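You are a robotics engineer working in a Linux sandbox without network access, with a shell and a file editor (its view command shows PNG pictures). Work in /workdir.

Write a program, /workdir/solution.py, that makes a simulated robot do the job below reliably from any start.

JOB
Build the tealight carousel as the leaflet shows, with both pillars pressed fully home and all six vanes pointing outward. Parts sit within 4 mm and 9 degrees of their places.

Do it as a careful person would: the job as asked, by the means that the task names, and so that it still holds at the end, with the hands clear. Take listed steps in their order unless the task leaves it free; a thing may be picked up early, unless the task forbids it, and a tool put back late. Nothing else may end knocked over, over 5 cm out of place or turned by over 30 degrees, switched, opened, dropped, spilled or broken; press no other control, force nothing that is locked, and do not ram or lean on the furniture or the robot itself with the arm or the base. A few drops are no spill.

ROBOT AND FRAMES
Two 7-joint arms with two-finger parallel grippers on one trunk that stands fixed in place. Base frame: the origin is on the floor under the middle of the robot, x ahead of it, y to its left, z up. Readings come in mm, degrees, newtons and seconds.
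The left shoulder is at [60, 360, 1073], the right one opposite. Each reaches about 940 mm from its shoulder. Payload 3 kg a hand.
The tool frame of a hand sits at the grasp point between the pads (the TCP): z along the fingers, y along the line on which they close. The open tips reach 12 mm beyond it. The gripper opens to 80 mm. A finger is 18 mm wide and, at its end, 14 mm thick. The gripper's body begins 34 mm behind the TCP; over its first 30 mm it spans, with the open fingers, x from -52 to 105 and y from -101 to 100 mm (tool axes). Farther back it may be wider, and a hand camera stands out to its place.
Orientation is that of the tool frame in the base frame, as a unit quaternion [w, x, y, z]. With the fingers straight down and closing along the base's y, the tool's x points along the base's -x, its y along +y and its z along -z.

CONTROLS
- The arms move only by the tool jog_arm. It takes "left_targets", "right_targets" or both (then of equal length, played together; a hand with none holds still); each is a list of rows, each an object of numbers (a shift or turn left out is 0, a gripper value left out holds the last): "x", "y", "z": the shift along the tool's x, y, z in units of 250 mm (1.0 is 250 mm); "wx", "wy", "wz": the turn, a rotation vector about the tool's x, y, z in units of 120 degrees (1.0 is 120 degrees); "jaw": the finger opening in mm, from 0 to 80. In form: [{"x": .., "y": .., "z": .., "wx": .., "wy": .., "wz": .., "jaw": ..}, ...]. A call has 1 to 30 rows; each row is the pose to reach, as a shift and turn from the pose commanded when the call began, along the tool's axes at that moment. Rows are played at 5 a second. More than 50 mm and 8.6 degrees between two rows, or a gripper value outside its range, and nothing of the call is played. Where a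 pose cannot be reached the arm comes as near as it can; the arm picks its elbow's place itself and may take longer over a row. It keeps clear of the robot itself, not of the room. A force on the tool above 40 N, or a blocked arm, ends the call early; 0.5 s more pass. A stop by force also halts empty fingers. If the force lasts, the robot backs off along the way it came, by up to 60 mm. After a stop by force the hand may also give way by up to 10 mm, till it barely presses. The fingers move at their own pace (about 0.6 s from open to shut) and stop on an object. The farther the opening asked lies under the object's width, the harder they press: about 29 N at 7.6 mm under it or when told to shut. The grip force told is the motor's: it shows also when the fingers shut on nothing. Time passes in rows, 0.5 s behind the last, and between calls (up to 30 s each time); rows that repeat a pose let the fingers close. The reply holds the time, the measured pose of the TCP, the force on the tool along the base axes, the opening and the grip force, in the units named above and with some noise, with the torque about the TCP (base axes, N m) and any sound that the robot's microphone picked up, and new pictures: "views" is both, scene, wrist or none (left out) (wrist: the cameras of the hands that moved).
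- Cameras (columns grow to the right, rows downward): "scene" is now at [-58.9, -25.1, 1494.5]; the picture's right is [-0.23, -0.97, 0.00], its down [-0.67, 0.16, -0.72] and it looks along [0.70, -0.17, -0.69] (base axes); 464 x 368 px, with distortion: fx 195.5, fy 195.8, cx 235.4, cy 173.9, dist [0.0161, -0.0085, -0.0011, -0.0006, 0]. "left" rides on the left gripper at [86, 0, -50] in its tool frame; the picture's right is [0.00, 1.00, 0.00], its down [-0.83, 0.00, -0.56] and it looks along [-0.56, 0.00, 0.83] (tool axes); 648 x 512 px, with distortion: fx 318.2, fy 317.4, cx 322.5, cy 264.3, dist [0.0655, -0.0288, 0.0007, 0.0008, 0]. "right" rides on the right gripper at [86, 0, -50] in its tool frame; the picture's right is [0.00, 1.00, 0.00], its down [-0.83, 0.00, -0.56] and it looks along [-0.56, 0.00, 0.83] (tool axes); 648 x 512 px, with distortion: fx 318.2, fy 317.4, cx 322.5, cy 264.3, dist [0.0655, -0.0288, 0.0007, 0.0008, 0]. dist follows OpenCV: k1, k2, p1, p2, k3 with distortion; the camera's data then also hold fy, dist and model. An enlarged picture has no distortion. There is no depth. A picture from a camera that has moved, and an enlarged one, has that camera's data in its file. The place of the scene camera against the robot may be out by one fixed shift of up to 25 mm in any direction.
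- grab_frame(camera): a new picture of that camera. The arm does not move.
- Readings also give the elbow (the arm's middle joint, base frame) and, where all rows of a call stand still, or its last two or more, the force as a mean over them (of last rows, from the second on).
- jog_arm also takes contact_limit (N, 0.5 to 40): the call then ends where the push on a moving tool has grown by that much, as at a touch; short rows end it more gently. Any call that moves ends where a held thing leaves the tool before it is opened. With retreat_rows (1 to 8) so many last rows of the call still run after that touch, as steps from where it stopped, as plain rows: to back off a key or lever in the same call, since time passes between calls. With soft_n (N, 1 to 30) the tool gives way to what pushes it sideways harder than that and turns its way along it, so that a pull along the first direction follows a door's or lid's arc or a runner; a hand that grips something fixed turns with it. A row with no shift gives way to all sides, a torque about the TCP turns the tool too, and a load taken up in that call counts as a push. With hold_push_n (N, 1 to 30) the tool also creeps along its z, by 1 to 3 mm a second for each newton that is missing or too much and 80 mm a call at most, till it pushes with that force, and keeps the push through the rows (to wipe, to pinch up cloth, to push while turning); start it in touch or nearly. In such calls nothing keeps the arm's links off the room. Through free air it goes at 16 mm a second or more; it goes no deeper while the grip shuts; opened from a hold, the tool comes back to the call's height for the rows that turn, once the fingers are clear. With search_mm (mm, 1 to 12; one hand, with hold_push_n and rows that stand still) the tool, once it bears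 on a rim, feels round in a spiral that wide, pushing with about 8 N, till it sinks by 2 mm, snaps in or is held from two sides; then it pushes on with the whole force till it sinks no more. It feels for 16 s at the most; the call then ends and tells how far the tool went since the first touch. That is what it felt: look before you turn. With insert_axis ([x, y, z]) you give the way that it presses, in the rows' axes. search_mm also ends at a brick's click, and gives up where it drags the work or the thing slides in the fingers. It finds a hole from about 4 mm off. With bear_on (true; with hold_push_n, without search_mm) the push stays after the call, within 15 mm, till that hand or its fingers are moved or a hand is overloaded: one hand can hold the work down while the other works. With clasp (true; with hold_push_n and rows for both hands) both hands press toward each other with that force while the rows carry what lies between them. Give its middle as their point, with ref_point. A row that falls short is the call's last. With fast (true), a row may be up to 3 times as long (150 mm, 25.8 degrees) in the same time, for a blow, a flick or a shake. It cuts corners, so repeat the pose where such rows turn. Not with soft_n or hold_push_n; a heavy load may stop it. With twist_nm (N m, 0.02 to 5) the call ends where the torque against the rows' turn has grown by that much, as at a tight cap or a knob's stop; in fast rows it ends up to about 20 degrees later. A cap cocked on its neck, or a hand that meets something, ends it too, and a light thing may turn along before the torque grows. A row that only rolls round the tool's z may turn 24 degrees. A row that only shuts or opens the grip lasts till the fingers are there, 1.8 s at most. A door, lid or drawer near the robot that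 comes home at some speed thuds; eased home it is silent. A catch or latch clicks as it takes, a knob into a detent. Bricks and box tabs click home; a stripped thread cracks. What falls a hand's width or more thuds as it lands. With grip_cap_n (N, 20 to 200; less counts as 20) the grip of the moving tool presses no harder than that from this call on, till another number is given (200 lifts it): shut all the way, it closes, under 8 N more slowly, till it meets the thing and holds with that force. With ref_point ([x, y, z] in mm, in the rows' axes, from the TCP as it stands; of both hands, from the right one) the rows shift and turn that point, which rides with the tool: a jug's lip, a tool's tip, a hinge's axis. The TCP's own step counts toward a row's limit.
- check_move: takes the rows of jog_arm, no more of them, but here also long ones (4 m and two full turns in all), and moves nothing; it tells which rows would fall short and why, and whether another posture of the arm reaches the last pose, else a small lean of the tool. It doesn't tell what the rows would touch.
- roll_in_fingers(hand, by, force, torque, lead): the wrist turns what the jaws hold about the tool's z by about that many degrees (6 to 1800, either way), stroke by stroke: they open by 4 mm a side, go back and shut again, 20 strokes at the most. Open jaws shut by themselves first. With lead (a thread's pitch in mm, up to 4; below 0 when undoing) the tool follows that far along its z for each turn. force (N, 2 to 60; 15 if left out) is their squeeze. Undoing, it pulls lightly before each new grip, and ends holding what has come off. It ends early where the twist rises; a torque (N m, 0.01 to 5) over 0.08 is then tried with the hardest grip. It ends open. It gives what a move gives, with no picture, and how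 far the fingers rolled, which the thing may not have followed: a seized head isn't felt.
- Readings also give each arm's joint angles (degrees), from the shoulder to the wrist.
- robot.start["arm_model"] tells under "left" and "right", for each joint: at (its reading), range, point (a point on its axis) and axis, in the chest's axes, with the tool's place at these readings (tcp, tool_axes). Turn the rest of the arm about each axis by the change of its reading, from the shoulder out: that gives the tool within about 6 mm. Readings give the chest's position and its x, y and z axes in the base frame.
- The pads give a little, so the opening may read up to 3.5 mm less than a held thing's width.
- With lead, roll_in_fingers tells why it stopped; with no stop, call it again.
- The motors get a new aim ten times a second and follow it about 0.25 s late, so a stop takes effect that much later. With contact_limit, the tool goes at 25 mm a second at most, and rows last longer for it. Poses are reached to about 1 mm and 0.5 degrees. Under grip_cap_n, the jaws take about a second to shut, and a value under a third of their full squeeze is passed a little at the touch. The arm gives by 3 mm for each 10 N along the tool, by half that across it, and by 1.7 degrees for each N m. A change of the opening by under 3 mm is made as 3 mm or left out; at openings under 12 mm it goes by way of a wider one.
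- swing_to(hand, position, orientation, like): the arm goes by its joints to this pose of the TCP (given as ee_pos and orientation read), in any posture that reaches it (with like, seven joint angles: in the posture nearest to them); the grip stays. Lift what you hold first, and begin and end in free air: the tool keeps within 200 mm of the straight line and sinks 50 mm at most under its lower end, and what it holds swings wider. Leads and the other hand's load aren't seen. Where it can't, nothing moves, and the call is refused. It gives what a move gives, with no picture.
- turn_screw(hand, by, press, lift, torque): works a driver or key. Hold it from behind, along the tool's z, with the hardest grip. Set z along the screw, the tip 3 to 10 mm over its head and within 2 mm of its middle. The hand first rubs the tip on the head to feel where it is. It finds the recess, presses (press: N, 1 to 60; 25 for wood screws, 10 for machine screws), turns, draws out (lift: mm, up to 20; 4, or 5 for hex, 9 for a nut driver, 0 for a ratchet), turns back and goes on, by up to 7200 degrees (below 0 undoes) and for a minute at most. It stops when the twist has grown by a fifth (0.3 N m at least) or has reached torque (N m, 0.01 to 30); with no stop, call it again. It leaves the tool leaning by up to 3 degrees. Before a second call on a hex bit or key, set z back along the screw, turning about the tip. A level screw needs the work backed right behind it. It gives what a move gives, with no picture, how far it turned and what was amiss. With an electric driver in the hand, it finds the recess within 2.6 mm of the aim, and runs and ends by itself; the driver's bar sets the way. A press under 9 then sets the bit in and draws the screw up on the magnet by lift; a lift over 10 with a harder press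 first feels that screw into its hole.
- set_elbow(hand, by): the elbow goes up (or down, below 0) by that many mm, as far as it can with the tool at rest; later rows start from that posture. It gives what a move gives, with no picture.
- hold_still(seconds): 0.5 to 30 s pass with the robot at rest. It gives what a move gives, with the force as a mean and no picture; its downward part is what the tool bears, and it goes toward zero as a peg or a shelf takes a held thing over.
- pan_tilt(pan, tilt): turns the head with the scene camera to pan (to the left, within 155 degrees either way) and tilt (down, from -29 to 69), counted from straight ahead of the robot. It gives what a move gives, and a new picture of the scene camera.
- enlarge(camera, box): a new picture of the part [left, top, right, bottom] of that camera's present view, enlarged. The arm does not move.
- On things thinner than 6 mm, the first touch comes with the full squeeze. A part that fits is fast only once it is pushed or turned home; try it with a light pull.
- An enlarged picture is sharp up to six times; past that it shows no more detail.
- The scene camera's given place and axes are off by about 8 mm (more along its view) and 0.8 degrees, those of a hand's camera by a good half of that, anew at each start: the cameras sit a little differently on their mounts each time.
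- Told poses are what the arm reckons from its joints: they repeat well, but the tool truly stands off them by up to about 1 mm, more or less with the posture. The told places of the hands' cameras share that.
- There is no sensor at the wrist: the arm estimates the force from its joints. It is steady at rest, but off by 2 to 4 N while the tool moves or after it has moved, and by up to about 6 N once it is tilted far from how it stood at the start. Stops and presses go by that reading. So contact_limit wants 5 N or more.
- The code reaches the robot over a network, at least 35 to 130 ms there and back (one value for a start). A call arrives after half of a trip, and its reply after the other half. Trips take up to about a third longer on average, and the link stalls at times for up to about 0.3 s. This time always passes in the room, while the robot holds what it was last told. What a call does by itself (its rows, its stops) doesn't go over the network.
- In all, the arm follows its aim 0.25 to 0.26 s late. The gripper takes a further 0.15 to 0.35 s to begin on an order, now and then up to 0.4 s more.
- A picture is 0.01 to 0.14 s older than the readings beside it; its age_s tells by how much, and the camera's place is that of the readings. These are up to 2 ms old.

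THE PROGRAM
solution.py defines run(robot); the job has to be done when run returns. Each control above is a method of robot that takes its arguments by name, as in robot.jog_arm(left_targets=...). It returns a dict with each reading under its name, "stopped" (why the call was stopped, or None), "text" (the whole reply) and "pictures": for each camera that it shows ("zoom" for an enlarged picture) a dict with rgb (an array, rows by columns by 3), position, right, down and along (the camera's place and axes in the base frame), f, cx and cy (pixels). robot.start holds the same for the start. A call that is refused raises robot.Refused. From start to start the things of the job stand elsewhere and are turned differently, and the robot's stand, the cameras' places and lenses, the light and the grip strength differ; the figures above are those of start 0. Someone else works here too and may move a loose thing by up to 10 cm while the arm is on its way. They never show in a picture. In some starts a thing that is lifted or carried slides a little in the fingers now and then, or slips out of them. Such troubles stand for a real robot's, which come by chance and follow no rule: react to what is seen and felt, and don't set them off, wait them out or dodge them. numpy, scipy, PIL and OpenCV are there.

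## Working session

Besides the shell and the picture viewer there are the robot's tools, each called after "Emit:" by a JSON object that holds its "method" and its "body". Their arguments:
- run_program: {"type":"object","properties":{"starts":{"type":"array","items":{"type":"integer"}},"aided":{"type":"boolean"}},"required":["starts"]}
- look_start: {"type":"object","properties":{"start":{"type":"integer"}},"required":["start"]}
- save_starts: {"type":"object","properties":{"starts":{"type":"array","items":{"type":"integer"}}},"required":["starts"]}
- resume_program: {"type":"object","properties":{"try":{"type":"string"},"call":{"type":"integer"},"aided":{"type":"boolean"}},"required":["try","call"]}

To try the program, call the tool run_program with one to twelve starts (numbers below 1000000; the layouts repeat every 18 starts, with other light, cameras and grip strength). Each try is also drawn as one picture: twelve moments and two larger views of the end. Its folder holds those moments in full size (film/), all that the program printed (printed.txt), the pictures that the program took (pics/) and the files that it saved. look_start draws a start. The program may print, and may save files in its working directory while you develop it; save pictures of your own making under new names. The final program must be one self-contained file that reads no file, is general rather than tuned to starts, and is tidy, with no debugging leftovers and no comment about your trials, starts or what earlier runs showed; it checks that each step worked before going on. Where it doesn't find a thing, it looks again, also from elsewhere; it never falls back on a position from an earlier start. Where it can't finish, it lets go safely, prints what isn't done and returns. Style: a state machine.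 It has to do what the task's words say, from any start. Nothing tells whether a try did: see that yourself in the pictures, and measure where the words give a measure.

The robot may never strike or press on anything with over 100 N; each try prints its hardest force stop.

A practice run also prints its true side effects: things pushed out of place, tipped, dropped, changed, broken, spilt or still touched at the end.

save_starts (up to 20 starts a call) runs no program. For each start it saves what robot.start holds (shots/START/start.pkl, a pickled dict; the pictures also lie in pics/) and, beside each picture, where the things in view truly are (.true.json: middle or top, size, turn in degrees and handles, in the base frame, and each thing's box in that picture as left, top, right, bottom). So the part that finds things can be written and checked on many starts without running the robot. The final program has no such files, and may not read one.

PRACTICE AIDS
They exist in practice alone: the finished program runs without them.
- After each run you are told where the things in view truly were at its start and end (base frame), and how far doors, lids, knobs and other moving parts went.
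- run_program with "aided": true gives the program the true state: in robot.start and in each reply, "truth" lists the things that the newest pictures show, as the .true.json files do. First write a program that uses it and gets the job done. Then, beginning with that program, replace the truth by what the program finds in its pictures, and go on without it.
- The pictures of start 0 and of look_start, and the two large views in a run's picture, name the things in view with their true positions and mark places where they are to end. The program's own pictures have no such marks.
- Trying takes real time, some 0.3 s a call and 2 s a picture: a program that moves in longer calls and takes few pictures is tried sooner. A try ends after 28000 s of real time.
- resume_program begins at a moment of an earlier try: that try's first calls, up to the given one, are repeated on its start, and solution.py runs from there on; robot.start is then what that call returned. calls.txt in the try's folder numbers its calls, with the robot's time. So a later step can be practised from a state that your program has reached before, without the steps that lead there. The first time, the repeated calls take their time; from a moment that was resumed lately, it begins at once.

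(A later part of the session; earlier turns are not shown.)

```bash
cd /workdir && cat src/g_planner.py
```

```text
# ---------------------------------------------------------------------------------------------------------------------
# Planning: grasps, and the way of a part from where it lies to its seat
# ---------------------------------------------------------------------------------------------------------------------

PLAY, BACK_OFF, LIFT, DRAG_LIFT = 12.0, 55.0, 40.0, 15.0
STOP_COST, SWAP_COST, TIGHT, AWKWARD, BLOCKED = 2.5, 3.5, 4.0, 10.0, 100.0
MOST_TWIST = 30.0


class Grasps:
    """The ways to hold a shape: tool poses in its frame, each of which stands for its copies turned by the spins.

    The rests are the poses in which the shape can be put down without rolling off or toppling.
    """

    def __init__(self, shape, spins, *fans):
        poses, widths, costs = (np.concatenate(column) for column in zip(*fans))
        hands = hand_solids(poses, widths + 2)
        beyond_pads = [1, 2, *range(4, len(hands.halves))]
        hands = Solids(hands.poses[:, beyond_pads], hands.halves[beyond_pads], hands.roundings[beyond_pads])
        fits = clearances(hands, shape.solids).min(1) > 2
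        self.shape, self.spins, self.rests = shape, spins, [] if shape is TURNTABLE else shape.usual
        self.poses, self.widths, self.costs = poses[fits], widths[fits], costs[fits]

    def every(self, spins):
        return (spins @ self.poses[:, None]).reshape(-1, 4, 4)

    def beside(self, grip, width, spins):
        """The cost of each grasp in each spin for a second hand, while the first holds the shape by the grip."""
        tools = self.every(spins)
        costs = np.full(len(tools), np.inf)
        apart = angle(tools[:, :3, 2], grip[:3, 2])
        keep = apart > 65
        hands = hand_solids(tools[keep], np.repeat(self.widths, len(spins))[keep] + PLAY)
        gaps = clearances(hands, hand_solids(grip, width + PLAY), 20.0)
        costs[keep] = crowding(gaps - 4, 0) + np.square((apart[keep] - 115) / 60)
        return costs.reshape(len(self.poses), -1)

    def swaps(self):
        spins = self.spins[::max(1, len(self.spins) // 8)]
        return np.array([self.beside(grip, width, spins).min(1) for grip, width in zip(self.poses, self.widths)])

    def tables(self):
        """For each rest and grasp, the cost of holding the shape while it lies so on an empty table."""
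        table = Solids(shift([(0, 0, -50.0)]), np.array([[999, 999, 50.0]]), np.zeros(1))
        costs = np.zeros((len(self.rests), len(self.poses)))
        for row, rest in zip(costs, self.rests):
            tools = rest @ self.every(self.spins)
            gaps = clearances(hand_solids(tools, np.repeat(self.widths, len(self.spins)) + PLAY), table)
            holding = np.where(slant(tools) < 50, crowding(gaps, 1.5) + slant(tools) / 90, np.inf)
            row[:] = holding.reshape(len(row), -1).min(1)
        return costs


def fan(point, closing, ahead, width, pitches, cost=0.0, depth=3.5):
    """Grasps with the pads' point at this depth on the given point, pitched about the line on which they close."""
    upright = frame(np.cross(closing, ahead), closing, ahead, point)
    poses = ((upright @ about(Y, np.array(pitches, float)) @ shift(-depth * Z))[:, None] @ EITHER_END).reshape(-1, 4, 4)
    return poses, np.full(len(poses), float(width)), np.full(len(poses), cost)


def round_fan(height, width, pitches, cost=0.0, depth=3.5):
    return fan(height * Z, Y, -Z, width, pitches, cost, depth)


def stem_fan(x, up, pitches, cost):
    return fan((x, 0, 6.4 + up), Y, -up * Z, 6.5, pitches, cost, 6.5)


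ALL_ROUND, EITHER_END = about(Z, np.arange(0, 360, 15.0)), about(Z, np.array([0, 180.0]))
GRASPS = {grasps.shape: grasps for grasps in (
    Grasps(TEALIGHT, ALL_ROUND,
           round_fan(12, 38, (0, 10, 20, 30), 0.2, 8), round_fan(13.5, 38, (20, 30, 40), 0.5, 8),
           round_fan(8.5, 38, range(0, 46, 15), 0, 6), round_fan(6, 38, range(75, 181, 15), 0.3, 7)),
    Grasps(TURNTABLE, ALL_ROUND,
           round_fan(192, 5.6, range(0, 91, 15)), round_fan(150, 5.6, range(45, 121, 25), 0.3),
           round_fan(100, 14, range(45, 121, 25), 0.3)),
    Grasps(TREE, ALL_ROUND,
           round_fan(34, 21, range(0, 91, 10), 0, 7), round_fan(18.5, 26.8, range(30, 121, 15), 0.1, 6)),
    Grasps(PILLAR, ALL_ROUND,
           round_fan(124, 19, range(0, 91, 15)), round_fan(95, 16, range(45, 121, 25), 0.4),
           round_fan(45, 16, range(60, 121, 30), 0.6)),
    Grasps(BEAM, np.concatenate([EITHER_END, EITHER_END @ shift(BEAM_TOP * Z) @ about(X, 180.0)]),
           fan((37, 0, 7.5), Y, -Z, 21.6, range(-20, 21, 10), 0, 7.5),
           *(fan((x, 0, 7.5), Y, -Z, 21.6, (-10, 0, 10), cost, 7.5) for x, cost in ((30, 0.1), (45, 0.2))),
           *(fan((x, 2, 5), Z, -Y, 10, (-20, 0, 20), 0.3, 6) for x in (37, -37))),
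    Grasps(FINIAL, ALL_ROUND,
           round_fan(9.5, 18, range(0, 46, 10), 0, 6), round_fan(8.5, 18, range(55, 136, 20), 0.2, 7.5)),
    Grasps(HUB, ALL_ROUND,
           round_fan(26, 16, range(0, 41, 10), 0, 5), round_fan(9, 58, range(0, 181, 20), 0.5, 6)),
    Grasps(VANE, HERE[None],
           stem_fan(4, 1, range(-45, 46, 15), 0.15), stem_fan(9, 1, range(-45, 46, 15), 0.05),
           stem_fan(13.5, 1, range(-30, 31, 15), 0), stem_fan(13, -1, range(-30, 31, 15), 0.2),
           *(fan((18, 0.5 * side, 6.4), Z, -side * Y, 12.8, range(-45, 46, 15), 0.1, 7.5) for side in (1, -1)),
           *(fan(carry(BLADE, (x, 0, 0))[0], BLADE[:3, 2], -X, 1.8, pitches, 0.5)
             for x, pitches in ((72, range(-90, 91, 15)), (56, (-90, -75, -60, 60, 75, 90))))))}

# Points within the flat parts, over which a fingertip can bear on them.
DRAG_SPOTS = {TEALIGHT: circle(9, 7, corners=8), HUB: circle(16, 8, corners=8),
              BEAM: [(x, 0, 5) for x in (-30, -15, 15, 30)], VANE: [(x, 0, 6.25) for x in (42, 50, 60, 70)]}


def crowding(gaps, least):
    """A cost for small gaps; a gap under the least one blocks the way."""
    lack = np.maximum(least - gaps, 0).sum(-1)
    return np.maximum(np.exp(-np.maximum(gaps, least) / 2.5) - 0.04, 0).sum(-1) + 2 * lack + BLOCKED * (lack > 0)


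class Pick(namedtuple("Pick", "cost hand part approach grip width opening posture")):
    """The tool's poses in the part's frame as the fingers come round it and once they are shut."""

    @property
    def skew(self):
        """The roll, the pitch and the twist by which the part turns into line."""
        return np.abs(rotvec(inverse(self.grip) @ self.approach))


Move = namedtuple("Move", "cost pose posture")
Swap = namedtuple("Swap", "cost grip width giver taker")
Drag = namedtuple("Drag", "cost touch pull")


def no_pick(part):
    return Pick(np.inf, None, part, *[None] * 5)


def least_cost(held):
    return min(costs.min() for costs in held.values())


def backed(tools, by=BACK_OFF):
    return tools @ shift(np.multiply.outer(by, -Z))


def about_pads(rotvecs):
    return shift(7 * Z) @ turn(rotvecs) @ shift(-7 * Z)


def raised(poses, by=LIFT):
    return shift(np.multiply.outer(by, Z)) @ poses


def slant(tools):
    return angle(tools[..., :3, 2], -Z)


def span(widths, rolls, twists):
    """The opening that goes round a thing of this width which lies askew between the pads."""
    rolls, twists = np.radians(np.abs(rolls)), np.radians(np.abs(twists))
    return np.minimum((widths + PLAY + 18 * np.sin(twists) + 22 * np.sin(rolls)) / np.cos(twists), 80) - PLAY


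def fingertips_on(points, turns):
    """Tool poses, turned like this, in which the shut fingers touch the points with their lowest spot."""
    tips = carry(turns, [(side * x, y, z) for x, z in PAD_EDGE for side in (-1, 1) for y in (-9, 9)])
    weights = np.exp(tips[..., 2:].min(1, keepdims=True) - tips[..., 2:])
    return shift(points - (weights * tips).sum(1) / weights.sum(1)) @ turns


class Planner:
    def __init__(self, cell):
        self.cell, self.failures, self.last_costs = cell, [], {}

    def worth_a_try(self, hand, tools):
        palm = carry(tools, list(itertools.product((-20, 20), (-101, 101), (-34, -200))))
        return hand.arm.may_reach(tools) & (palm[..., 2].min(1) > self.cell.top - 20)

    def reach(self, hand, tools, widths, but=(), lift=LIFT):
        """The cost of working at each tool pose, with its ways in and out, and the arm's postures there."""
        postures, usable = np.zeros((len(tools), 7)), self.worth_a_try(hand, tools)
        if usable.any():
            postures[usable], usable[usable.copy()] = hand.arm.solve(tools[usable])
        costs = np.where(usable, 0.6 * hand.arm.strain(postures), np.inf)
        bodies = self.cell.at_rest(*but)
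        others = joined([body.solids for body in bodies])
        least = np.repeat([-2.5 if self.cell.may_be_brushed(body) else 1.0 for body in bodies],
                          [len(body.shape.lumps) for body in bodies])
        gaps = np.full((len(tools), len(least)), 99.0)
        ways = [(tools, PLAY, 0), (backed(tools, 18), PLAY, 0), (backed(tools, BACK_OFF), PLAY, 3),
                (raised(tools, lift / 2), PLAY, 0), (raised(tools, lift), PLAY, 1), (tools, 0, -1.5)]
        for i, (way, play, margin) in enumerate(ways):
            k = np.flatnonzero(np.isfinite(costs))
            if len(k):
                movers = hand_solids(way[k], widths[k] + play)
                if i % 2 == 0:
                    moved, reached = hand.arm.solve(way[k], postures[k], 6 if i else 0)
                    costs[k[~reached]] = np.inf
                    movers = joined([movers, hand.arm.solids(moved)])
                gaps[k] = np.minimum(gaps[k], clearances(movers, others, 12.0) - margin)
                costs[(gaps < least - 15).any(1)] = np.inf
        return costs + crowding(gaps, least), postures

    def follow(self, hand, postures, way, opening, part):
        """The cost of going on from each posture through its tool poses of the way, in touch with the part."""
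        others, costs = joined([body.solids for body in self.cell.at_rest(part)]), 0
        for tools in way:
            postures, reached = hand.arm.solve(tools, postures)
            gaps = clearances(hand.solids(postures, opening), others)
            costs += np.where(reached & (gaps.min(1) > 0.5), hand.arm.strain(postures) + crowding(gaps, 0), np.inf)
        return costs / len(way)

    def seat_costs(self, hand, goals, grips, widths, lift):
        """For each grip and goal pose of the part, the cost of setting it there and the arm's posture."""
        tools = (goals @ grips[:, None]).reshape(-1, 4, 4)
        costs, postures = self.reach(hand, tools, np.repeat(widths, len(goals)), lift=lift)
        costs += np.where(widths < 3, 6, 0).repeat(len(goals)) + slant(tools) / 90
        return costs.reshape(len(grips), -1), postures.reshape(len(grips), -1, 7)

    def outlook(self, shape, goal, lift):
        """The cost of the way on to the goal: for each hand and grasp, and for each rest on the table."""
        grasps, cell = GRASPS[shape], self.cell
        direct = {hand: self.seat_costs(hand, goal @ grasps.spins, grasps.poses, grasps.widths, lift)[0].min(1)
                  for hand in cell.hands}
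        held, tables = dict(direct), grasps.tables
        for _ in range(4):
            lying = (tables + grasps.costs + np.minimum(*held.values())).min(1, initial=np.inf)
            for hand in cell.hands:
                held[hand] = np.min([direct[hand], STOP_COST + (tables + lying[:, None]).min(0, initial=np.inf),
                                     SWAP_COST + (grasps.swaps + grasps.costs + held[cell.other(hand)]).min(1)], 0)
        return held, lying

    def pick(self, hand, part, onward):
        """The best way for the hand to pick the part up, given the cost of the onward way with each grasp.

        In a tight spot the grasp is varied by a spin about the part's axis, a pitch and a lesser depth, and the hand
        may come with a roll and a twist against it, for the part turns into line as the fingers shut.
        """
        grasps = GRASPS[part.shape]
        plain, racked = grasps.every(grasps.spins), self.cell.stands_in_hole(part)
        is_round = grasps.spins is ALL_ROUND
        most_roll = 14 if racked else 40 if part.shape is TREE else 22
        limits = np.array([8 * is_round, 7, 3, most_roll, 0 if racked or is_round else 62])
        scales = 99, 30, 2.2, 8 if racked else 14, 20

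        def rated(index, variations, count, chance=1.0):
            spin, pitch, less, roll, twist = variations.T
            kind = index // len(grasps.spins)
            widths = grasps.widths[kind]
            # A roll lifts one of the pads, which must still get hold of a wide, low part.
            deeper = widths / 2 * np.abs(np.sin(np.radians(roll))) * (part.shape in (TEALIGHT, BEAM, HUB))
            grips = backed(about(Z, spin) @ plain[index] @ about_pads(np.outer(pitch, Y)), np.abs(less) - deeper)
            approaches = grips @ about_pads(np.outer(roll, X) + np.outer(twist, Z))
            tools = part.pose @ approaches
            costs = (grasps.costs + onward)[kind] + np.square(variations / scales).sum(1) + slant(tools) / 90
            costs += STOP_COST * (np.abs(twist) > MOST_TWIST)
            for failed in self.failures:
                costs += 3 * np.exp(-np.square(step_between(failed, tools) / 25).sum(1))
            k = np.flatnonzero((costs < BLOCKED) & self.worth_a_try(hand, tools))
            k = k[np.argsort(costs[k] + RANDOM.exponential(chance, len(k)))[:count]]
            openings = span(widths, roll, twist)
            for by in (0, 12) if variations.any() else ():
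                hands = hand_solids(backed(approaches[k], by), openings[k] + PLAY)
                k = k[clearances(hands, part.shape.solids).min(1) > 1]
            reaching, postures = self.reach(hand, tools[k], openings[k], [part])
            return [(Pick(costs[i] + cost, hand, part, approaches[i], grips[i], widths[i], openings[i], posture),
                     index[i], variations[i]) for i, cost, posture in zip(k, reaching, postures) if cost < np.inf]

        picks = rated(np.arange(len(plain)), np.zeros((len(plain), 5)), 500)
        for margin, chance in ((1.5, 1.0), (AWKWARD, 30.0)):
            if min((pick.cost for pick, _, _ in picks), default=np.inf) < onward.min() + margin:
                break
            variations = RANDOM.uniform(-1, 1, (9000, 5)) * limits
            picks += rated(RANDOM.integers(len(plain), size=len(variations)), variations, 1200, chance)
            for size in (0.5, 0.35, 0.25, 0.15) if picks else ():
                picks = sorted(picks, key=lambda entry: entry[0].cost)[:30]
                index, variations = (np.repeat([entry[i] for entry in picks], 10, 0) for i in (1, 2))
                picks += rated(index, np.clip(variations + RANDOM.normal(size=variations.shape) * size * limits,
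                                              -limits, limits), 300)
        return min((pick for pick, _, _ in picks), key=lambda pick: pick.cost, default=no_pick(part))
< truncated lines 272-275 >
        asides = np.arange(-3, 3.1, 0.5) * (not cell.stands_in_hole(part))
        approaches = pick.approach @ shift(np.outer(asides, Y))
        others, costs = joined([body.solids for body in cell.at_rest(part)]), np.square(asides / 4)
        for by in range(0, 31, 5):
            hands = hand_solids(backed(part.pose @ approaches, by), pick.opening + PLAY)
            costs += np.exp(-clearances(hands, others) / 2).sum(1) + np.exp(-clearances(hands, part.solids).min(1))
        return pick._replace(approach=approaches[costs.argmin()])

    def best_pick(self, part, held):
        best = no_pick(part)
        for hand in sorted(held, key=lambda hand: held[hand].min()):
            if held[hand].min() + 1 < best.cost:
                best = min(best, self.pick(hand, part, held[hand]), key=lambda pick: pick.cost)
        return best

    def clearing(self, part):
        """The best way to pick the part up just to put it down elsewhere."""
        tables = GRASPS[part.shape].tables
        onward = tables.min(0, initial=3.0 if len(tables) else BLOCKED)
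        return self.best_pick(part, dict.fromkeys(self.cell.hands, onward))

    def in_the_way(self, part, held, bodies, bound=BLOCKED):
        """Those of the bodies without which the part could be picked up at a cost under the bound."""
        cell, now = self.cell, self.cell.parts
        movable = [body for body in bodies if body is not part and not body.seat and GRASPS[body.shape].rests]
        cell.parts = [body for body in now if body not in movable]
        pick, cell.parts = self.best_pick(part, held), now
        if pick.cost >= bound:
            return []
        hands = hand_solids(backed(part.pose @ pick.approach, np.array([0, 18, BACK_OFF])), pick.opening + PLAY)
        return [body for body in movable if clearances(hands, body.solids).min() < 2]

    def next_pick(self, parts, goals, held):
        """The pick of the part that it would be worst to leave till last, or of one that stands in its way."""
        cell, later = self.cell, {}
        for part in parts if len(parts) > 1 else ():
            key = (part, *origin(part.pose).round(-1))
            if key not in self.last_costs:
                now, cell.parts = cell.parts, [body for body in cell.parts if body is part or body not in parts]
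                cell.parts += [Body(part.shape, goal) for goal in goals]
                self.last_costs[key] = min(self.best_pick(part, held).cost, BLOCKED)
                cell.parts = now
            later[part] = self.last_costs[key]
        picks = []
        for part in sorted(parts, key=lambda part: -later.get(part, 0)):
            picks.append((self.best_pick(part, held), later.get(part, 0)))
            if picks[-1][0].cost < min(picks[-1][1] + 1, BLOCKED):
                break
        pick = min(picks, key=lambda entry: (entry[0].cost >= BLOCKED, entry[0].cost - entry[1]))[0]
        if len(parts) == 1 or pick.cost < least_cost(held) + TIGHT:
            return pick
        neighbours = self.in_the_way(pick.part, held, parts, min(pick.cost - 2, BLOCKED))
        return min([pick] + [self.best_pick(part, held) for part in neighbours], key=lambda pick: pick.cost)

    def seating(self, hand, goals, penalties, lift):
        """The best of the goal poses for the hand's load."""
        costs, postures = self.seat_costs(hand, goals, hand.grip[None], np.array([hand.opening]), lift)
        best = (costs[0] + penalties).argmin()
        return Move(costs[0, best] + penalties[best], goals[best], postures[0, best])

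    def stop(self, hand, lying, count=1500):
        """The best place to put the hand's load down on the table, within both arms' reach."""
        cell, rests = self.cell, GRASPS[hand.load.shape].rests
        if not rests:
            return Move(np.inf, None, None)
        which = RANDOM.integers(len(rests), size=count)
        spots = RANDOM.uniform((-205, -320, 0), (0, 110, 0), (count, 3)) + origin(cell.fixtures[0].pose)
        poses = shift(spots) @ about(Z, RANDOM.uniform(0, 360, count)) @ np.array(rests)[which]
        gaps, costs = self.room(hand.load, poses)
        costs = np.where(gaps > 8, STOP_COST + lying[which] + costs, np.inf)
        k = np.argsort(costs)[:400]
        tools = raised(poses[k], 3.0) @ hand.grip
        reaching, postures = self.reach(hand, tools, np.full(len(k), hand.opening))
        costs = costs[k] + reaching + slant(tools) / 90
        return Move(costs.min(), poses[k[costs.argmin()]], postures[costs.argmin()])

    def room(self, part, poses):
        """For each pose of the part on the table, its gap to other things and a cost for being hard to get at there."""
        cell = self.cell
        others = joined([body.solids for body in cell.at_rest(part) if body.shape is not BENCH])
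        gaps = clearances(part.shape.solids.at(poses), others, 90.0)
        tall = origin(others.poses)[:, 2] > cell.top + 45
        too_far = np.maximum(length(origin(poses) - cell.right.arm.points[0]) - 760, 0)
        return gaps.min(1), np.exp(-gaps / np.where(tall, 40, 15)).sum(1) + too_far / 25

    def touches(self, hand, part, count=6000):
        """Tool poses with the fingertips on the top of a flat part, their costs and the arm's postures."""
        spots = carry(part.pose, DRAG_SPOTS[part.shape])
        for spot in spots:
            drops = [enter for _, _, enter, leave in lumps_on_rays(spot + 50 * Z, spot[None], [part]) if enter < leave]
            spot[2] += 50 * (1 - np.min(drops))
        spins = about(Z, RANDOM.uniform(0, 360, (2, 4 * count)))
        turns = spins[0] @ about(Y, RANDOM.uniform(0, 55, 4 * count)) @ spins[1] @ DOWNWARD
        found = [np.zeros((0, 4, 4)), np.zeros(0), np.zeros((0, 7))]
        for size in (8, 5, 3, 0):
            tools = fingertips_on(spots[RANDOM.integers(len(spots), size=len(turns))], turns)
            tools = tools[self.worth_a_try(hand, tools)][:count]
            if not len(tools):
                break
            costs, postures = self.reach(hand, raised(tools, 5.0), np.full(len(tools), -PLAY))
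            found = [np.concatenate(pair) for pair in zip(found, (tools, costs + slant(tools) / 30, postures))]
            turns = np.repeat(found[0][np.argsort(found[1])[:30]], 10, 0)
            turns = turn(rotvec(turn(RANDOM.normal(size=(len(turns), 3)) * size) @ turns))
        return found

    def drag(self, part, held):
        """The best way to pull a flat part, with the fingertips on its top, to where it is easier to pick up."""
        cell, start, best = self.cell, part.pose, Drag(np.inf, None, None)
        if part.shape not in DRAG_SPOTS or cell.stands_in_hole(part):
            return best
        # A vane's blade lies aslant, and is apt to skid from under the fingertips.
        toll = STOP_COST + AWKWARD * (part.shape is VANE)
        pulls = about(Z, RANDOM.uniform(0, 360, 900))[:, :3, 0] * (25 + 195 * RANDOM.uniform(0, 1, (900, 1)) ** 2)
        gaps, costs = zip(*(self.room(part, shift(share * pulls) @ start) for share in np.linspace(0, 1, 9)))
        on_table = part.centre[0] + pulls[:, 0] > cell.fixtures[0].pose[0, 3] - 205
        free = on_table & (np.min(gaps, 0) > min(gaps[0][0], 6) - 1)
        free = free if free.any() else on_table & (np.min(gaps, 0) > min(gaps[0][0], 1) - 1)
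        pulls = pulls[free][np.argsort(costs[-1][free] + RANDOM.exponential(8.0, free.sum()))][:40]
        for hand in cell.hands:
            tools, reaching, postures = self.touches(hand, part)
            k = np.argsort(reaching)[:min(100, (reaching < BLOCKED).sum())]
            for pull in pulls if len(k) else ():
                way = [shift(share * pull) @ tools[k] for share in np.linspace(0, 1, 9)]
                way += [raised(way[-1], DRAG_LIFT), backed(raised(way[-1], DRAG_LIFT), BACK_OFF - DRAG_LIFT)]
                costs = toll + reaching[k] + self.follow(hand, postures[k], way, 0, part) + length(pull) / 150
                if costs.min() < best.cost:
                    i, part.pose = k[costs.argmin()], shift(pull) @ start
                    cost, part.pose = costs.min() + self.best_pick(part, held).cost, start
                    touch = inverse(start) @ tools[i]
                    best = min(best, Drag(cost, Pick(cost, hand, part, touch, touch, 0, 0, postures[i]), pull),
                               key=lambda drag: drag.cost)
        return best

    def swap(self, giver, held, count=2500):
        """The best way to pass the giver's load to the other hand."""
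        cell, grasps = self.cell, GRASPS[giver.load.shape]
        taker = cell.other(giver)
        costs = (grasps.beside(giver.grip, giver.opening, grasps.spins) + (grasps.costs + held[taker])[:, None]).ravel()
        grips, widths = grasps.every(grasps.spins), np.repeat(grasps.widths, len(grasps.spins))
        tools = Rotation.random(4 * count, RANDOM).as_matrix()
        tools = tools[(tools[:, 2, 2] < 0.3) & (tools[:, 1, 2] * giver.side < 0)][:count]
        spots = RANDOM.uniform((-185, -110, 130), (-70, 90, 290), (len(tools), 3)) + origin(cell.fixtures[0].pose)
        tools, turns = shift(spots), tools
        tools[:, :3, :3] = turns
        postures, reached = giver.arm.solve(tools)
        strains = giver.arm.strain(postures) + (spots[:, 2] - cell.top) / 300
        k = np.flatnonzero(reached & (strains < 2.2))
        others = joined([body.solids for body in cell.at_rest()])
        k = k[clearances(giver.solids(postures[k]), others, 25.0).min(1) >= 25]
        tools, postures, strains = tools[k], postures[k], strains[k]
        best = Swap(np.inf, *[None] * 4)
        for i in np.argsort(costs)[:12]:
            if SWAP_COST + costs[i] < best.cost:
                goals = tools @ inverse(giver.grip) @ grips[i]
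                taking, reached = taker.arm.solve(goals)
                reached &= goals[:, 1, 2] * taker.side < 0
                totals = np.where(reached, 0.6 * (strains + taker.arm.strain(taking)), np.inf)
                k = np.argsort(totals)[:40]
                waiting, reached = taker.arm.solve(backed(goals[k]), taking[k])
                leaving, left = giver.arm.solve(backed(tools[k]), postures[k])
                movers = joined([taker.solids(at, widths[i] + PLAY) for at in (taking[k], waiting)]
                                + [giver.solids(leaving, giver.opening + PLAY)])
                gaps = np.min([clearances(movers, others, 25.0).min(1),
                               clearances(taker.arm.solids(taking[k]), giver.solids(postures[k]), 25.0).min(1),
                               clearances(giver.arm.solids(postures[k]), taker.solids(taking[k]), 25.0).min(1)], 0)
                totals = np.where(reached & left & (gaps >= 25), SWAP_COST + costs[i] + totals[k], np.inf)
                j = totals.argmin()
                best = min(best, Swap(totals[j], grips[i], widths[i], postures[k[j]], waiting[j]), key=lambda s: s.cost)
        return best

    def spin(self, part, height, width, degrees):
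        """The best way to take the part by its axis, from above at this height, and to turn it by the degrees."""
        pitches, picks = np.repeat([0, -12, 12, -24, 24.0], len(ALL_ROUND)), []
        grips = np.tile(ALL_ROUND, (5, 1, 1)) @ shift(height * Z) @ DOWNWARD @ about_pads(np.outer(pitches, Y))
        way = [part.pose @ about(Z, so_far) @ grips for so_far in np.linspace(0, degrees, 9)]
        for hand in self.cell.hands:
            costs, postures = self.reach(hand, way[0], np.full(len(grips), width), [part])
            costs += self.follow(hand, postures, way + [backed(way[-1])], width + PLAY, part) + np.square(pitches / 20)
            best = costs.argmin()
            picks.append(Pick(costs[best], hand, part, grips[best], grips[best], width, width, postures[best]))
        return min(picks, key=lambda pick: pick.cost)

    def poke(self, part, point):
        """The best way to set one tip of the shut fingers on this point of the part, from above."""
        pitches = RANDOM.choice([0, -8, 8, -16, 16, -24, 24], 400)
        turns = about(Z, RANDOM.uniform(0, 360, 400)) @ DOWNWARD @ about(Y, pitches)
        grips, picks = fingertips_on(point, turns) @ shift(-4.5 * Y), []
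        for hand in self.cell.hands:
            costs, postures = self.reach(hand, part.pose @ grips, np.full(len(grips), -PLAY), [part])
            costs += np.square(pitches / 12)
            best = costs.argmin()
            picks.append(Pick(costs[best], hand, part, grips[best], grips[best], 0, 0, postures[best]))
        return min(picks, key=lambda pick: pick.cost)

    def vantage(self, hand, points, subject, keep_clear, distance=190.0, count=4000):
        """Postures from which the hand's camera sees the points from low down, crosswise to the other hand's camera.

        The subject doesn't count as hiding them. The other arm must be free to take the postures to keep clear.
        """
        cell, other, centre = self.cell, self.cell.other(hand), points.mean(0)
        distances = distance * RANDOM.uniform(1, 2.3, count)
        sights = about(Z, RANDOM.uniform(-150, 150, count)) @ about(Y, RANDOM.uniform(12, 80, count))
        rolls = RANDOM.uniform(-40, 40, count) + RANDOM.choice([0, 0, 180], count)
        cameras = (shift(centre) @ sights @ frame(Y, Z, X) @ shift(np.outer(-distances, Z)) @ about(Z, rolls)
                   @ about(X, RANDOM.uniform(-18, 0, count)))
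        tools = cameras @ inverse(hand.mount)
        tools = tools[hand.arm.may_reach(tools) & ((tools[:, 1, 3] - centre[1]) * hand.side > 50)]
        postures, reached = hand.arm.solve(tools)
        postures = np.concatenate([hand.posture[None], postures[reached]])
        hands = [other.solids(posture) for posture in (other.posture, *keep_clear)]
        others = joined([body.solids for body in cell.at_rest()] + hands)
        usable = clearances(hand.solids(postures), others, 30.0).min(1) >= 30
        usable[0] = clearances(hand.solids(postures[:1]), joined(hands), 30.0).min() >= 25
        postures, stays = postures[usable], np.flatnonzero(usable) == 0
        cameras = hand.arm.forward(postures) @ hand.mount
        eyes = origin(cameras)
        costs = length(eyes - centre) / 250 + 0.3 * hand.arm.strain(postures) - 0.3 * stays
        for shunned in (unit((origin(other.camera) - centre) * (1, 1, 0)), Z):
            costs += 1.5 * np.square(unit(eyes - centre) @ shunned)
        screens = cell.at_rest(subject) + other.bodies()
        for point in points:
            local = carry(inverse(cameras), point)[:, 0]
            away = local[:, :2] / np.maximum(local[:, 2:], 1)
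            outside = (np.abs(away[:, 0]) > 0.85) | (away[:, 1] < -0.7) | (away[:, 1] > 0.35)
            hidden = np.zeros(len(eyes), bool)
            for _, _, enter, leave in lumps_on_rays(point, eyes, screens):
                hidden |= (enter < 1) & (leave > np.maximum(enter, 0.03))
            costs += np.where(outside, 6, 4 * hidden) / len(points)
        return postures[np.argsort(costs)[:3]]
```

```bash
cd /workdir && cat src/i_machine.py
```

```text
# ---------------------------------------------------------------------------------------------------------------------
# The state machine
# ---------------------------------------------------------------------------------------------------------------------

TOUCH, PRESS, DRAG_PUSH = 8.0, 30.0, 5.0
MOST_ASIDE, SPINDLE_PLAY = 2.3, 1.2
MOST_TRIES, MOST_SPINS, MOST_MISHAPS, MOST_STEPS = 14, 5, 25, 600
# Where an insertion is tried in turn: along and across the sight of the camera that looks on from the side.
TRIALS = [(0, 0), (0, 0), (2, 0), (-2, 0), (0, 2), (0, -2), (4, 0), (-4, 0), (0, 4), (0, -4)]
# Where the parts that spin freely are taken to turn them: height and width.
SPIN_GRIPS = {TURNTABLE: (SPINDLE_TOP - 6, 5.6), HUB: (HUB_TOP + 27.5, 16.0)}


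class Builder:
    """Each state is a method that does one step, checks it and returns the next state."""

    def __init__(self, robot):
        self.cell = Cell(robot)
        self.seats = leaflet()
        self.stock, self.planner = Stock(self.cell, self.seats), Planner(self.cell)
        self.seat = self.hand = self.plan = self.outlook = None
        self.tries, self.spins, self.mishaps, self.inspected = Counter(), Counter(), 0, False

    def run(self):
        state, steps = self.survey, 0
        while state:
            steps += 1
            try:
                state = state() if steps < MOST_STEPS and self.mishaps < MOST_MISHAPS else self.finish()
            except Exception as mishap:
                print(f"While in state '{state.__name__}': {mishap}.")
                self.mishaps += 1
                state = self.recover

    # States

    def survey(self):
        self.stock.survey()
        if not self.seats[0].part:
            raise Mishap("the base is not in sight")
        self.inspected = True
        return self.survey if any(map(self.stock.is_missing, KIT)) and self.stock.surveys % 3 else self.choose

    def choose(self):
        """Settles on the next step of the leaflet."""
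        cell = self.cell
        seat = self.seat = self.next_seat()
        if seat and not seat.part:
            self.outlook = self.planner.outlook(seat.shape, seat.pose(), seat.depth + HOVER)
        for hand in cell.hands:
            if hand.load:
                self.hand = hand
                return self.route
        if seat is None:
            return self.survey if not self.inspected else self.spin if self.spin_needed() else self.finish
        if self.spin_needed():
            return self.spin
        self.tries[seat] += 1
        return self.finish if self.tries[seat] > MOST_TRIES else self.press if seat.part else self.single_out

    def single_out(self):
        """Settles on a part for the seat, and on what has to be done first so that it can be picked up."""
        cell, planner, shape, held = self.cell, self.planner, self.seat.shape, self.outlook[0]
        parts = [part for part in cell.parts if part.shape is shape and not part.seat]
        if not parts:
            raise Mishap(f"no {shape.name} is in sight")
        goals = [seat.pose() for seat in self.seats if seat.shape is shape and not seat.part]
        pick = planner.next_pick(parts, goals, held)
        if self.finds_clearing(cell.lying_on(pick.part)):
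            return self.approach
        if pick.cost > least_cost(held) + AWKWARD:
            self.plan = planner.drag(pick.part, held)
            if self.plan.cost < min(pick.cost, BLOCKED):
                return self.drag
        self.plan = pick
        if pick.cost >= BLOCKED and not self.finds_clearing(planner.in_the_way(pick.part, held, cell.parts)):
            raise Mishap(f"there is no way to get at a {shape.name}")
        return self.approach

    def approach(self):
        """Brings the open hand before the part, and looks whether that lies as it was thought to."""
        cell, pick = self.cell, self.plan
        hand, part, expected = pick.hand, pick.part, pick.part.pose @ pick.approach
        cell.set_jaws(hand, pick.opening + PLAY)
        self.go_near(hand, backed(expected), pick.posture)
        self.look_at(hand, part)
        self.hand, self.inspected = hand, False
        if length(step_between(expected, part.pose @ pick.approach)) > 6:
            return self.choose
        self.plan = self.planner.eased(pick)
        return self.square_up if pick.skew[2] > MOST_TWIST else self.grasp

    def square_up(self):
        """Turns a part that lies too much askew for a grasp, by half shutting the fingers around it."""
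        cell, pick = self.cell, self.plan
        cell.slide_freely(pick.hand, backed(pick.part.pose @ pick.approach, 2.0), 5.0, contact_limit=TOUCH)
        cell.set_jaws(pick.hand, span(pick.width, pick.skew[0], 5.0))
        self.open_and_leave(pick.hand)
        cell.parts.remove(pick.part)
        return self.survey

    def drag(self):
        """Pulls a flat part out of a corner."""
        cell, (_, touch, pull) = self.cell, self.plan
        hand, part = touch.hand, touch.part
        cell.set_jaws(hand, 0)
        self.go_near(hand, backed(part.pose @ touch.approach), touch.posture)
        self.look_at(hand, part)
        cell.slide_freely(hand, raised(part.pose @ touch.approach, 3.0), 5.0, contact_limit=TOUCH)
        cell.press_down(hand, DRAG_PUSH, np.zeros(3), 8)
        cell.press_down(hand, DRAG_PUSH, pull, 25)
        cell.slide(hand, raised(hand.tool, DRAG_LIFT), 5.0)
        cell.slide(hand, backed(hand.tool, BACK_OFF - DRAG_LIFT))
        cell.parts.remove(part)
        return self.survey

    def grasp(self):
        cell, pick, hand, part = self.cell, self.plan, self.hand, self.plan.part
        self.planner.failures.append(part.pose @ pick.approach)
        self.close_on(hand, part, pick.approach, pick.width)
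        part.pose = hand.tool @ inverse(pick.grip)
        hand.take(part)
        cell.slide_freely(hand, raised(hand.tool), 8.0)
        roll, _, twist = pick.skew
        if not self.sees_load(hand, np.add(IN_FINGERS, (twist / 20, roll / 20, 0, roll / 4, 0, twist / 4))):
            cell.slide(hand, raised(hand.tool, -LIFT), 4.0, contact_limit=TOUCH)
            self.let_go(hand)
            raise Mishap(f"the {part.shape.name} didn't lie in the fingers as it should")
        self.planner.failures.pop()
        return self.route

    def route(self):
        """Chooses for the load between its seat, a stop on the table and the other hand."""
        planner, hand, seat = self.planner, self.hand, self.seat
        shape, other = hand.load.shape, self.cell.other(hand)
        if seat is None or seat.shape is not shape or seat.part:
            options = [(planner.stop(hand, np.zeros(len(shape.usual))), self.put_down)]
        else:
            held, lying = self.outlook
            spins = GRASPS[shape].spins
            needs_spin = (shape in SPIN_GRIPS) * (heading(spins).round() % (360 / max(shape.symmetry, 1)) != 0)
            options = [(planner.seating(hand, seat.pose() @ spins, 3.0 * needs_spin, seat.depth + HOVER), self.insert)]
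            if STOP_COST + lying.min(initial=np.inf) < options[0][0].cost:
                options.append((planner.stop(hand, lying), self.put_down))
            if SWAP_COST + held[other].min() < min(plan.cost for plan, _ in options):
                options.append((planner.swap(hand, held), self.hand_over))
        self.plan, state = min(options, key=lambda option: option[0].cost)
        if self.plan.cost >= BLOCKED:
            raise Mishap(f"there is no way on for the {shape.name}")
        return state

    def put_down(self):
        hand, move, part, grip = self.hand, self.plan, self.hand.load, self.hand.grip
        self.go_near(hand, raised(move.pose) @ grip, move.posture)
        if self.sees_load(hand) and length(step_between(grip, hand.grip)) > 12:
            return self.choose
        self.cell.slide(hand, raised(move.pose, -1.5) @ hand.grip, 4.0, contact_limit=TOUCH)
        self.let_go(hand)
        part.pose = move.pose
        return self.choose

    def hand_over(self):
        cell, swap, giver, part = self.cell, self.plan, self.hand, self.hand.load
        taker = cell.other(giver)
        cell.set_jaws(taker, swap.width + PLAY)
        cell.travel(giver, swap.giver)
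        cell.travel(taker, swap.taker)
        self.stock.register(taker, part)
        if not self.sees(taker, part, (2, 2, 2, 2, 6, 2), giver):
            raise Mishap(f"the {part.shape.name} can't be made out between the hands")
        self.close_on(taker, part, swap.grip, swap.width)
        giver.drop()
        taker.take(part)
        self.hand = taker
        self.open_and_leave(giver)
        self.sees(taker, part, IN_FINGERS)
        cell.park(giver)
        return self.route

    def insert(self):
        """Lines the load up over each gate of its seat and lowers it through, feeling for anything in the way."""
        cell, hand, seat, move = self.cell, self.hand, self.seat, self.plan
        spin = inverse(seat.pose()) @ move.pose

        def tool_at(height, offset=(0, 0, 0)):
            return shift(offset) @ seat.pose(height) @ spin @ hand.grip

        def line_up(gate, offset):
            for _ in range(3):
                cell.slide_freely(hand, tool_at(gate + NEAR, offset), 5.0, contact_limit=2 * TOUCH)
                self.measure_seat(hand.load, gate)
                error = step_between(tool_at(gate + NEAR, offset) @ inverse(hand.grip), hand.load.pose)
                if length(error * (1, 1, 0, 0.4, 0.4, 0.2)) < 0.7:
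                    break

        def passes(gate, goal, offset):
            line_up(gate, offset)
            if goal > 0:
                cell.slide(hand, tool_at(gate - 8, offset), 2.0, contact_limit=TOUCH)
            if goal < 0 or seat.misfit(hand.load.pose)[1] < gate - 6:
                cell.slide(hand, tool_at(goal, offset), 2.0, contact_limit=TOUCH * (2 if seat.shape is PILLAR else 1))
            return seat.misfit(hand.load.pose)[1] < max(goal, 0) + seat.drop

        hover = tool_at(seat.depth + HOVER)
        # From straight above, the beam hides its pins from the hand's own camera.
        self.go_near(hand, shift(-50 * X) @ hover @ shift(35 * X) if seat.shape is BEAM else hover, move.posture)
        self.stock.register(hand)
        if seat.shape is BEAM:
            self.stock.measure({guide.part: BUILT_IN[guide.shape] for guide in seat.guides}, [hand], seat.sights())
            cell.slide_freely(hand, tool_at(seat.depth + HOVER), contact_limit=2 * TOUCH)
        self.post_observer(hand, move.posture)
        self.measure_seat(hand.load, seat.depth + HOVER / 2)
        if length(step_between(hand.tool, tool_at(seat.depth + HOVER))) > 18:
            raise Mishap(f"the {seat.shape.name} or its place has moved")
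        sight = unit((origin(seat.pose()) - origin(cell.other(hand).camera)) * (1, 1, 0))
        offsets = np.array(TRIALS) @ (sight, np.cross(Z, sight))
        for gate, goal in zip(seat.gates, [gate + NEAR for gate in seat.gates[1:]] + [-0.8]):
            if not any(passes(gate, goal, offset) for offset in offsets):
                cell.slide(hand, tool_at(seat.depth + HOVER))
                raise Mishap(f"the {seat.shape.name} won't go in")
        return self.release

    def release(self):
        hand, seat, part = self.hand, self.seat, self.hand.load
        self.let_go(hand)
        if part.shape is not PILLAR:
            part.pose = raised(part.pose, -seat.misfit(part.pose)[1]) @ about(Y, VANE_DROOP * (part.shape is VANE))
        self.measure_seat(part, 0.0)
        if not seat.holds(part):
            raise Mishap(f"the {seat.shape.name} doesn't sit right")
        seat.fill(part)
        return self.choose

    def press(self):
        """Presses the pillar home with a fingertip on its pin."""
        cell, seat = self.cell, self.seat
        pick = self.planner.poke(seat.part, (PILLAR_HEIGHT + PIN_HEIGHT) * Z)
        if pick.cost >= BLOCKED:
            raise Mishap("there is no way to get at the top of the pillar")
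        hand = self.hand = pick.hand
        cell.set_jaws(hand, 0)
        self.go_near(hand, backed(seat.part.pose @ pick.approach), pick.posture)
        self.stock.register(hand)
        cell.slide_freely(hand, backed(seat.part.pose @ pick.approach, 3.0), 8.0, contact_limit=TOUCH)
        cell.press_down(hand, PRESS, np.zeros(3), 20)
        seat.part.pose = seat.pose(np.clip(seat.misfit(hand.tool @ inverse(pick.grip))[1], 0, seat.depth))
        cell.slide(hand, backed(hand.tool))
        self.post_observer(hand, hand.posture)
        self.measure_seat(seat.part, 0.0)
        seat.pressed = seat.misfit(seat.part.pose)[1] < 0.8
        self.inspected = False
        return self.choose

    def spin(self):
        """Turns the turntable or the hub on its axis, and takes up the play by which the hub leans aside."""
        cell, (seat, degrees) = self.cell, self.spin_needed()
        part, aside = seat.part, self.aside(seat)
        self.spins[seat] += 1
        degrees, pick = min(((way, self.planner.spin(part, *SPIN_GRIPS[part.shape], way))
                             for way in {degrees, degrees - 360 * np.sign(degrees) * (abs(degrees) > 120)}),
                            key=lambda option: option[1].cost)
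        if pick.cost >= BLOCKED:
            raise Mishap(f"there is no way to turn the {part.shape.name}")
        hand = self.hand = pick.hand
        cell.set_jaws(hand, pick.width + PLAY)
        self.go_near(hand, backed(part.pose @ pick.grip), pick.posture)
        self.stock.register(hand)
        points = around(carry(part.pose, HUB_TOP * Z)[0], 50)
        self.stock.measure({part: BUILT_IN[part.shape]}, [hand], np.vstack([points, origin(part.pose @ pick.grip)]))
        self.close_on(hand, part, pick.grip, pick.width)
        turned = part.pose @ about(Z, np.linspace(0, degrees, int(abs(degrees) / 7) + 3))
        if cell.jog(hand, turned @ inverse(part.pose) @ hand.tool):
            raise Mishap(f"the {part.shape.name} won't turn")
        part.move_to(turned[-1])
        if length(aside) > MOST_ASIDE / 2:
            cell.slide(hand, shift(-aside - SPINDLE_PLAY * unit(aside)) @ hand.tool, 1.0, contact_limit=TOUCH)
            part.move_to(shift(-aside) @ part.pose)
        self.open_and_leave(hand)
        self.stock.measure({part: BUILT_IN[part.shape]}, [hand], points)
        self.inspected = False
        return self.choose

    def recover(self):
        """Gets the hands out of whatever they were in the middle of."""
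        cell = self.cell
        for hand in cell.hands:
            if not hand.load and cell.gap(hand) < PLAY / 2 + 2:
                self.open_and_leave(hand)
        for hand in cell.hands * 4:
            if cell.gap(hand) < PLAY / 2:
                cell.slide(hand, raised(hand.tool, 20.0), 5.0, contact_limit=2 * TOUCH)
        for hand in cell.hands:
            if hand.load and not self.sees_load(hand) and self.finds_stop(hand):
                return self.put_down
        return self.survey

    def finish(self):
        for hand in self.cell.hands:
            try:
                if hand.load and self.finds_stop(hand):
                    self.put_down()
                self.cell.park(hand)
            except Exception as mishap:
                print(f"While clearing the hands: {mishap}.")
        missing = [seat.shape.name for seat in self.seats if not seat.done]
        print("Not in place: " + ", ".join(missing) + "." if missing else "The carousel is built.")

    # What the states share

    def next_seat(self):
        """An open seat of the leaflet's first unfinished step.

        Of the trees' seats it is the nearer one, of the vanes' the one that least overhangs the way to the loose vanes.
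        """
        seats = [seat for seat in self.seats if not seat.done]
        seats = [seat for seat in seats if seat.shape is seats[0].shape]
        spots = [part.centre - 60 * X for part in self.cell.at_rest() if part.shape is VANE and not part.seat]

        def drawback(seat):
            if seat.shape is VANE:
                return sum(np.exp(-length((carry(seat.pose(), 80 * X)[0] - spot)[:2]) / 60) for spot in spots)
            return seat.pose()[0, 3] if seat.shape is TREE else 0

        return min(seats, key=drawback, default=None)

    def spin_needed(self):
        """The seat whose part has to be turned before the next step, and by how much.

        A tree's hole has to face the robot. Before the hub goes on and at the end, the leaflet's picture counts.
        """
        shape = self.seat.shape if self.seat else None
        if shape not in (TREE, HUB, None):
            return None
        seat = self.seat.parent if shape else self.seats[-1].parent
        stations = np.arange(0, 360, 90 if shape is TREE else 360 / seat.shape.symmetry)
        degrees = (heading(inverse(seat.part.pose) @ seat.pose()) + stations + 180) % 360 - 180
        costs = (seat.part.pose @ about(Z, degrees) @ self.seat.place)[:, 0, 3] if shape is TREE else np.abs(degrees)
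        amiss = abs(degrees[costs.argmin()]) > (15 if shape is TREE else 3) or length(self.aside(seat)) > MOST_ASIDE
        return (seat, degrees[costs.argmin()]) if amiss and self.spins[seat] < MOST_SPINS else None

    def aside(self, seat):
        """How far the hub, if it is the seat's part, is off the axis of the base."""
        return (seat.part.centre - self.seats[0].part.centre) * (1, 1, 0) * (seat.shape is HUB)

    def finds_clearing(self, parts):
        """Plans to take one of the parts out of the way, and tells whether that can be done."""
        for pick in map(self.planner.clearing, parts):
            if pick.cost < BLOCKED:
                self.plan = pick
                return True
        return False

    def finds_stop(self, hand):
        """Plans to put the hand's load down anywhere on the table, and tells whether that can be done."""
        self.hand, self.plan = hand, self.planner.stop(hand, np.zeros(len(hand.load.shape.usual)))
        return self.plan.cost < BLOCKED

    def go_near(self, hand, tool, posture):
        """Brings the tool to a pose near the one that it has in the posture."""
        self.cell.travel(hand, hand.arm.solve(tool[None], posture[None])[0][0], posture)

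    def close_on(self, hand, part, approach, width):
        self.cell.slide_freely(hand, part.pose @ approach, 5.0, contact_limit=TOUCH)
        self.cell.set_jaws(hand, 0)
        if not width - 4.5 < hand.opening < width + 3:
            raise Mishap(f"the {hand.name} fingers stand at {hand.opening:.1f} mm, not on the {part.shape.name}")

    def let_go(self, hand):
        hand.drop()
        self.open_and_leave(hand)

    def open_and_leave(self, hand):
        self.cell.set_jaws(hand, min(hand.opening + PLAY, 80))
        self.cell.slide(hand, backed(hand.tool), 8.0)

    def look_at(self, hand, part):
        if not self.sees(hand, part, RESTING):
            self.cell.parts.remove(part)
            raise Mishap(f"the {part.shape.name} is not where it was")

    def sees(self, hand, part, slack, *helpers, least=SEEN):
        """Measures the part, and tells whether the pictures bear its pose out."""
        support = self.stock.measure({part: slack}, [hand, *helpers], around(part.centre, part.shape.radius + 12))
        return support[part] > least

    def sees_load(self, hand, slack=IN_FINGERS):
        return self.sees(hand, hand.load, slack, least=WELL_SEEN) or self.sees(hand, hand.load, ASKEW_IN_FINGERS)

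    def post_observer(self, hand, posture):
        """Brings the other hand's camera to where it sees the seat from the side."""
        seat, observer = self.seat, self.cell.other(hand)
        leaving = hand.arm.solve(backed(hand.arm.forward(posture))[None], posture[None])[0][0]
        vantages = self.planner.vantage(observer, seat.sights(), seat.part, [posture, leaving])
        if not any(self.cell.try_travel(observer, vantage) for vantage in vantages):
            raise Mishap(f"the {observer.name} camera can't get a view")
        self.stock.register(observer)

    def measure_seat(self, part, height):
        """Measures the part against what bears it, with both cameras."""
        seat, hand = self.seat, self.hand
        loose = {guide.part: BUILT_IN[guide.shape] for guide in seat.guides}
        loose[part], reach = (IN_FINGERS, 3.0) if hand.load else (LET_GO, 5.0)
        points = np.vstack([around(origin(seat.pose(height)), 45), seat.sights(), carry(part.pose, part.shape.corners)])
        bearer, before = seat.guides[0].part, seat.guides[0].part.pose
        support = self.stock.measure(loose, [hand, self.cell.other(hand)], points, reach)
        self.stock.keep_in_place(bearer, before, loose)
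        if support.pop(part) < 0.42:
            raise Mishap(f"the {part.shape.name} is not where it should be")
        if max(support.values()) < 0.42:
            raise Mishap(f"the place for the {part.shape.name} is not where it was")


def run(robot):
    Builder(robot).run()
```

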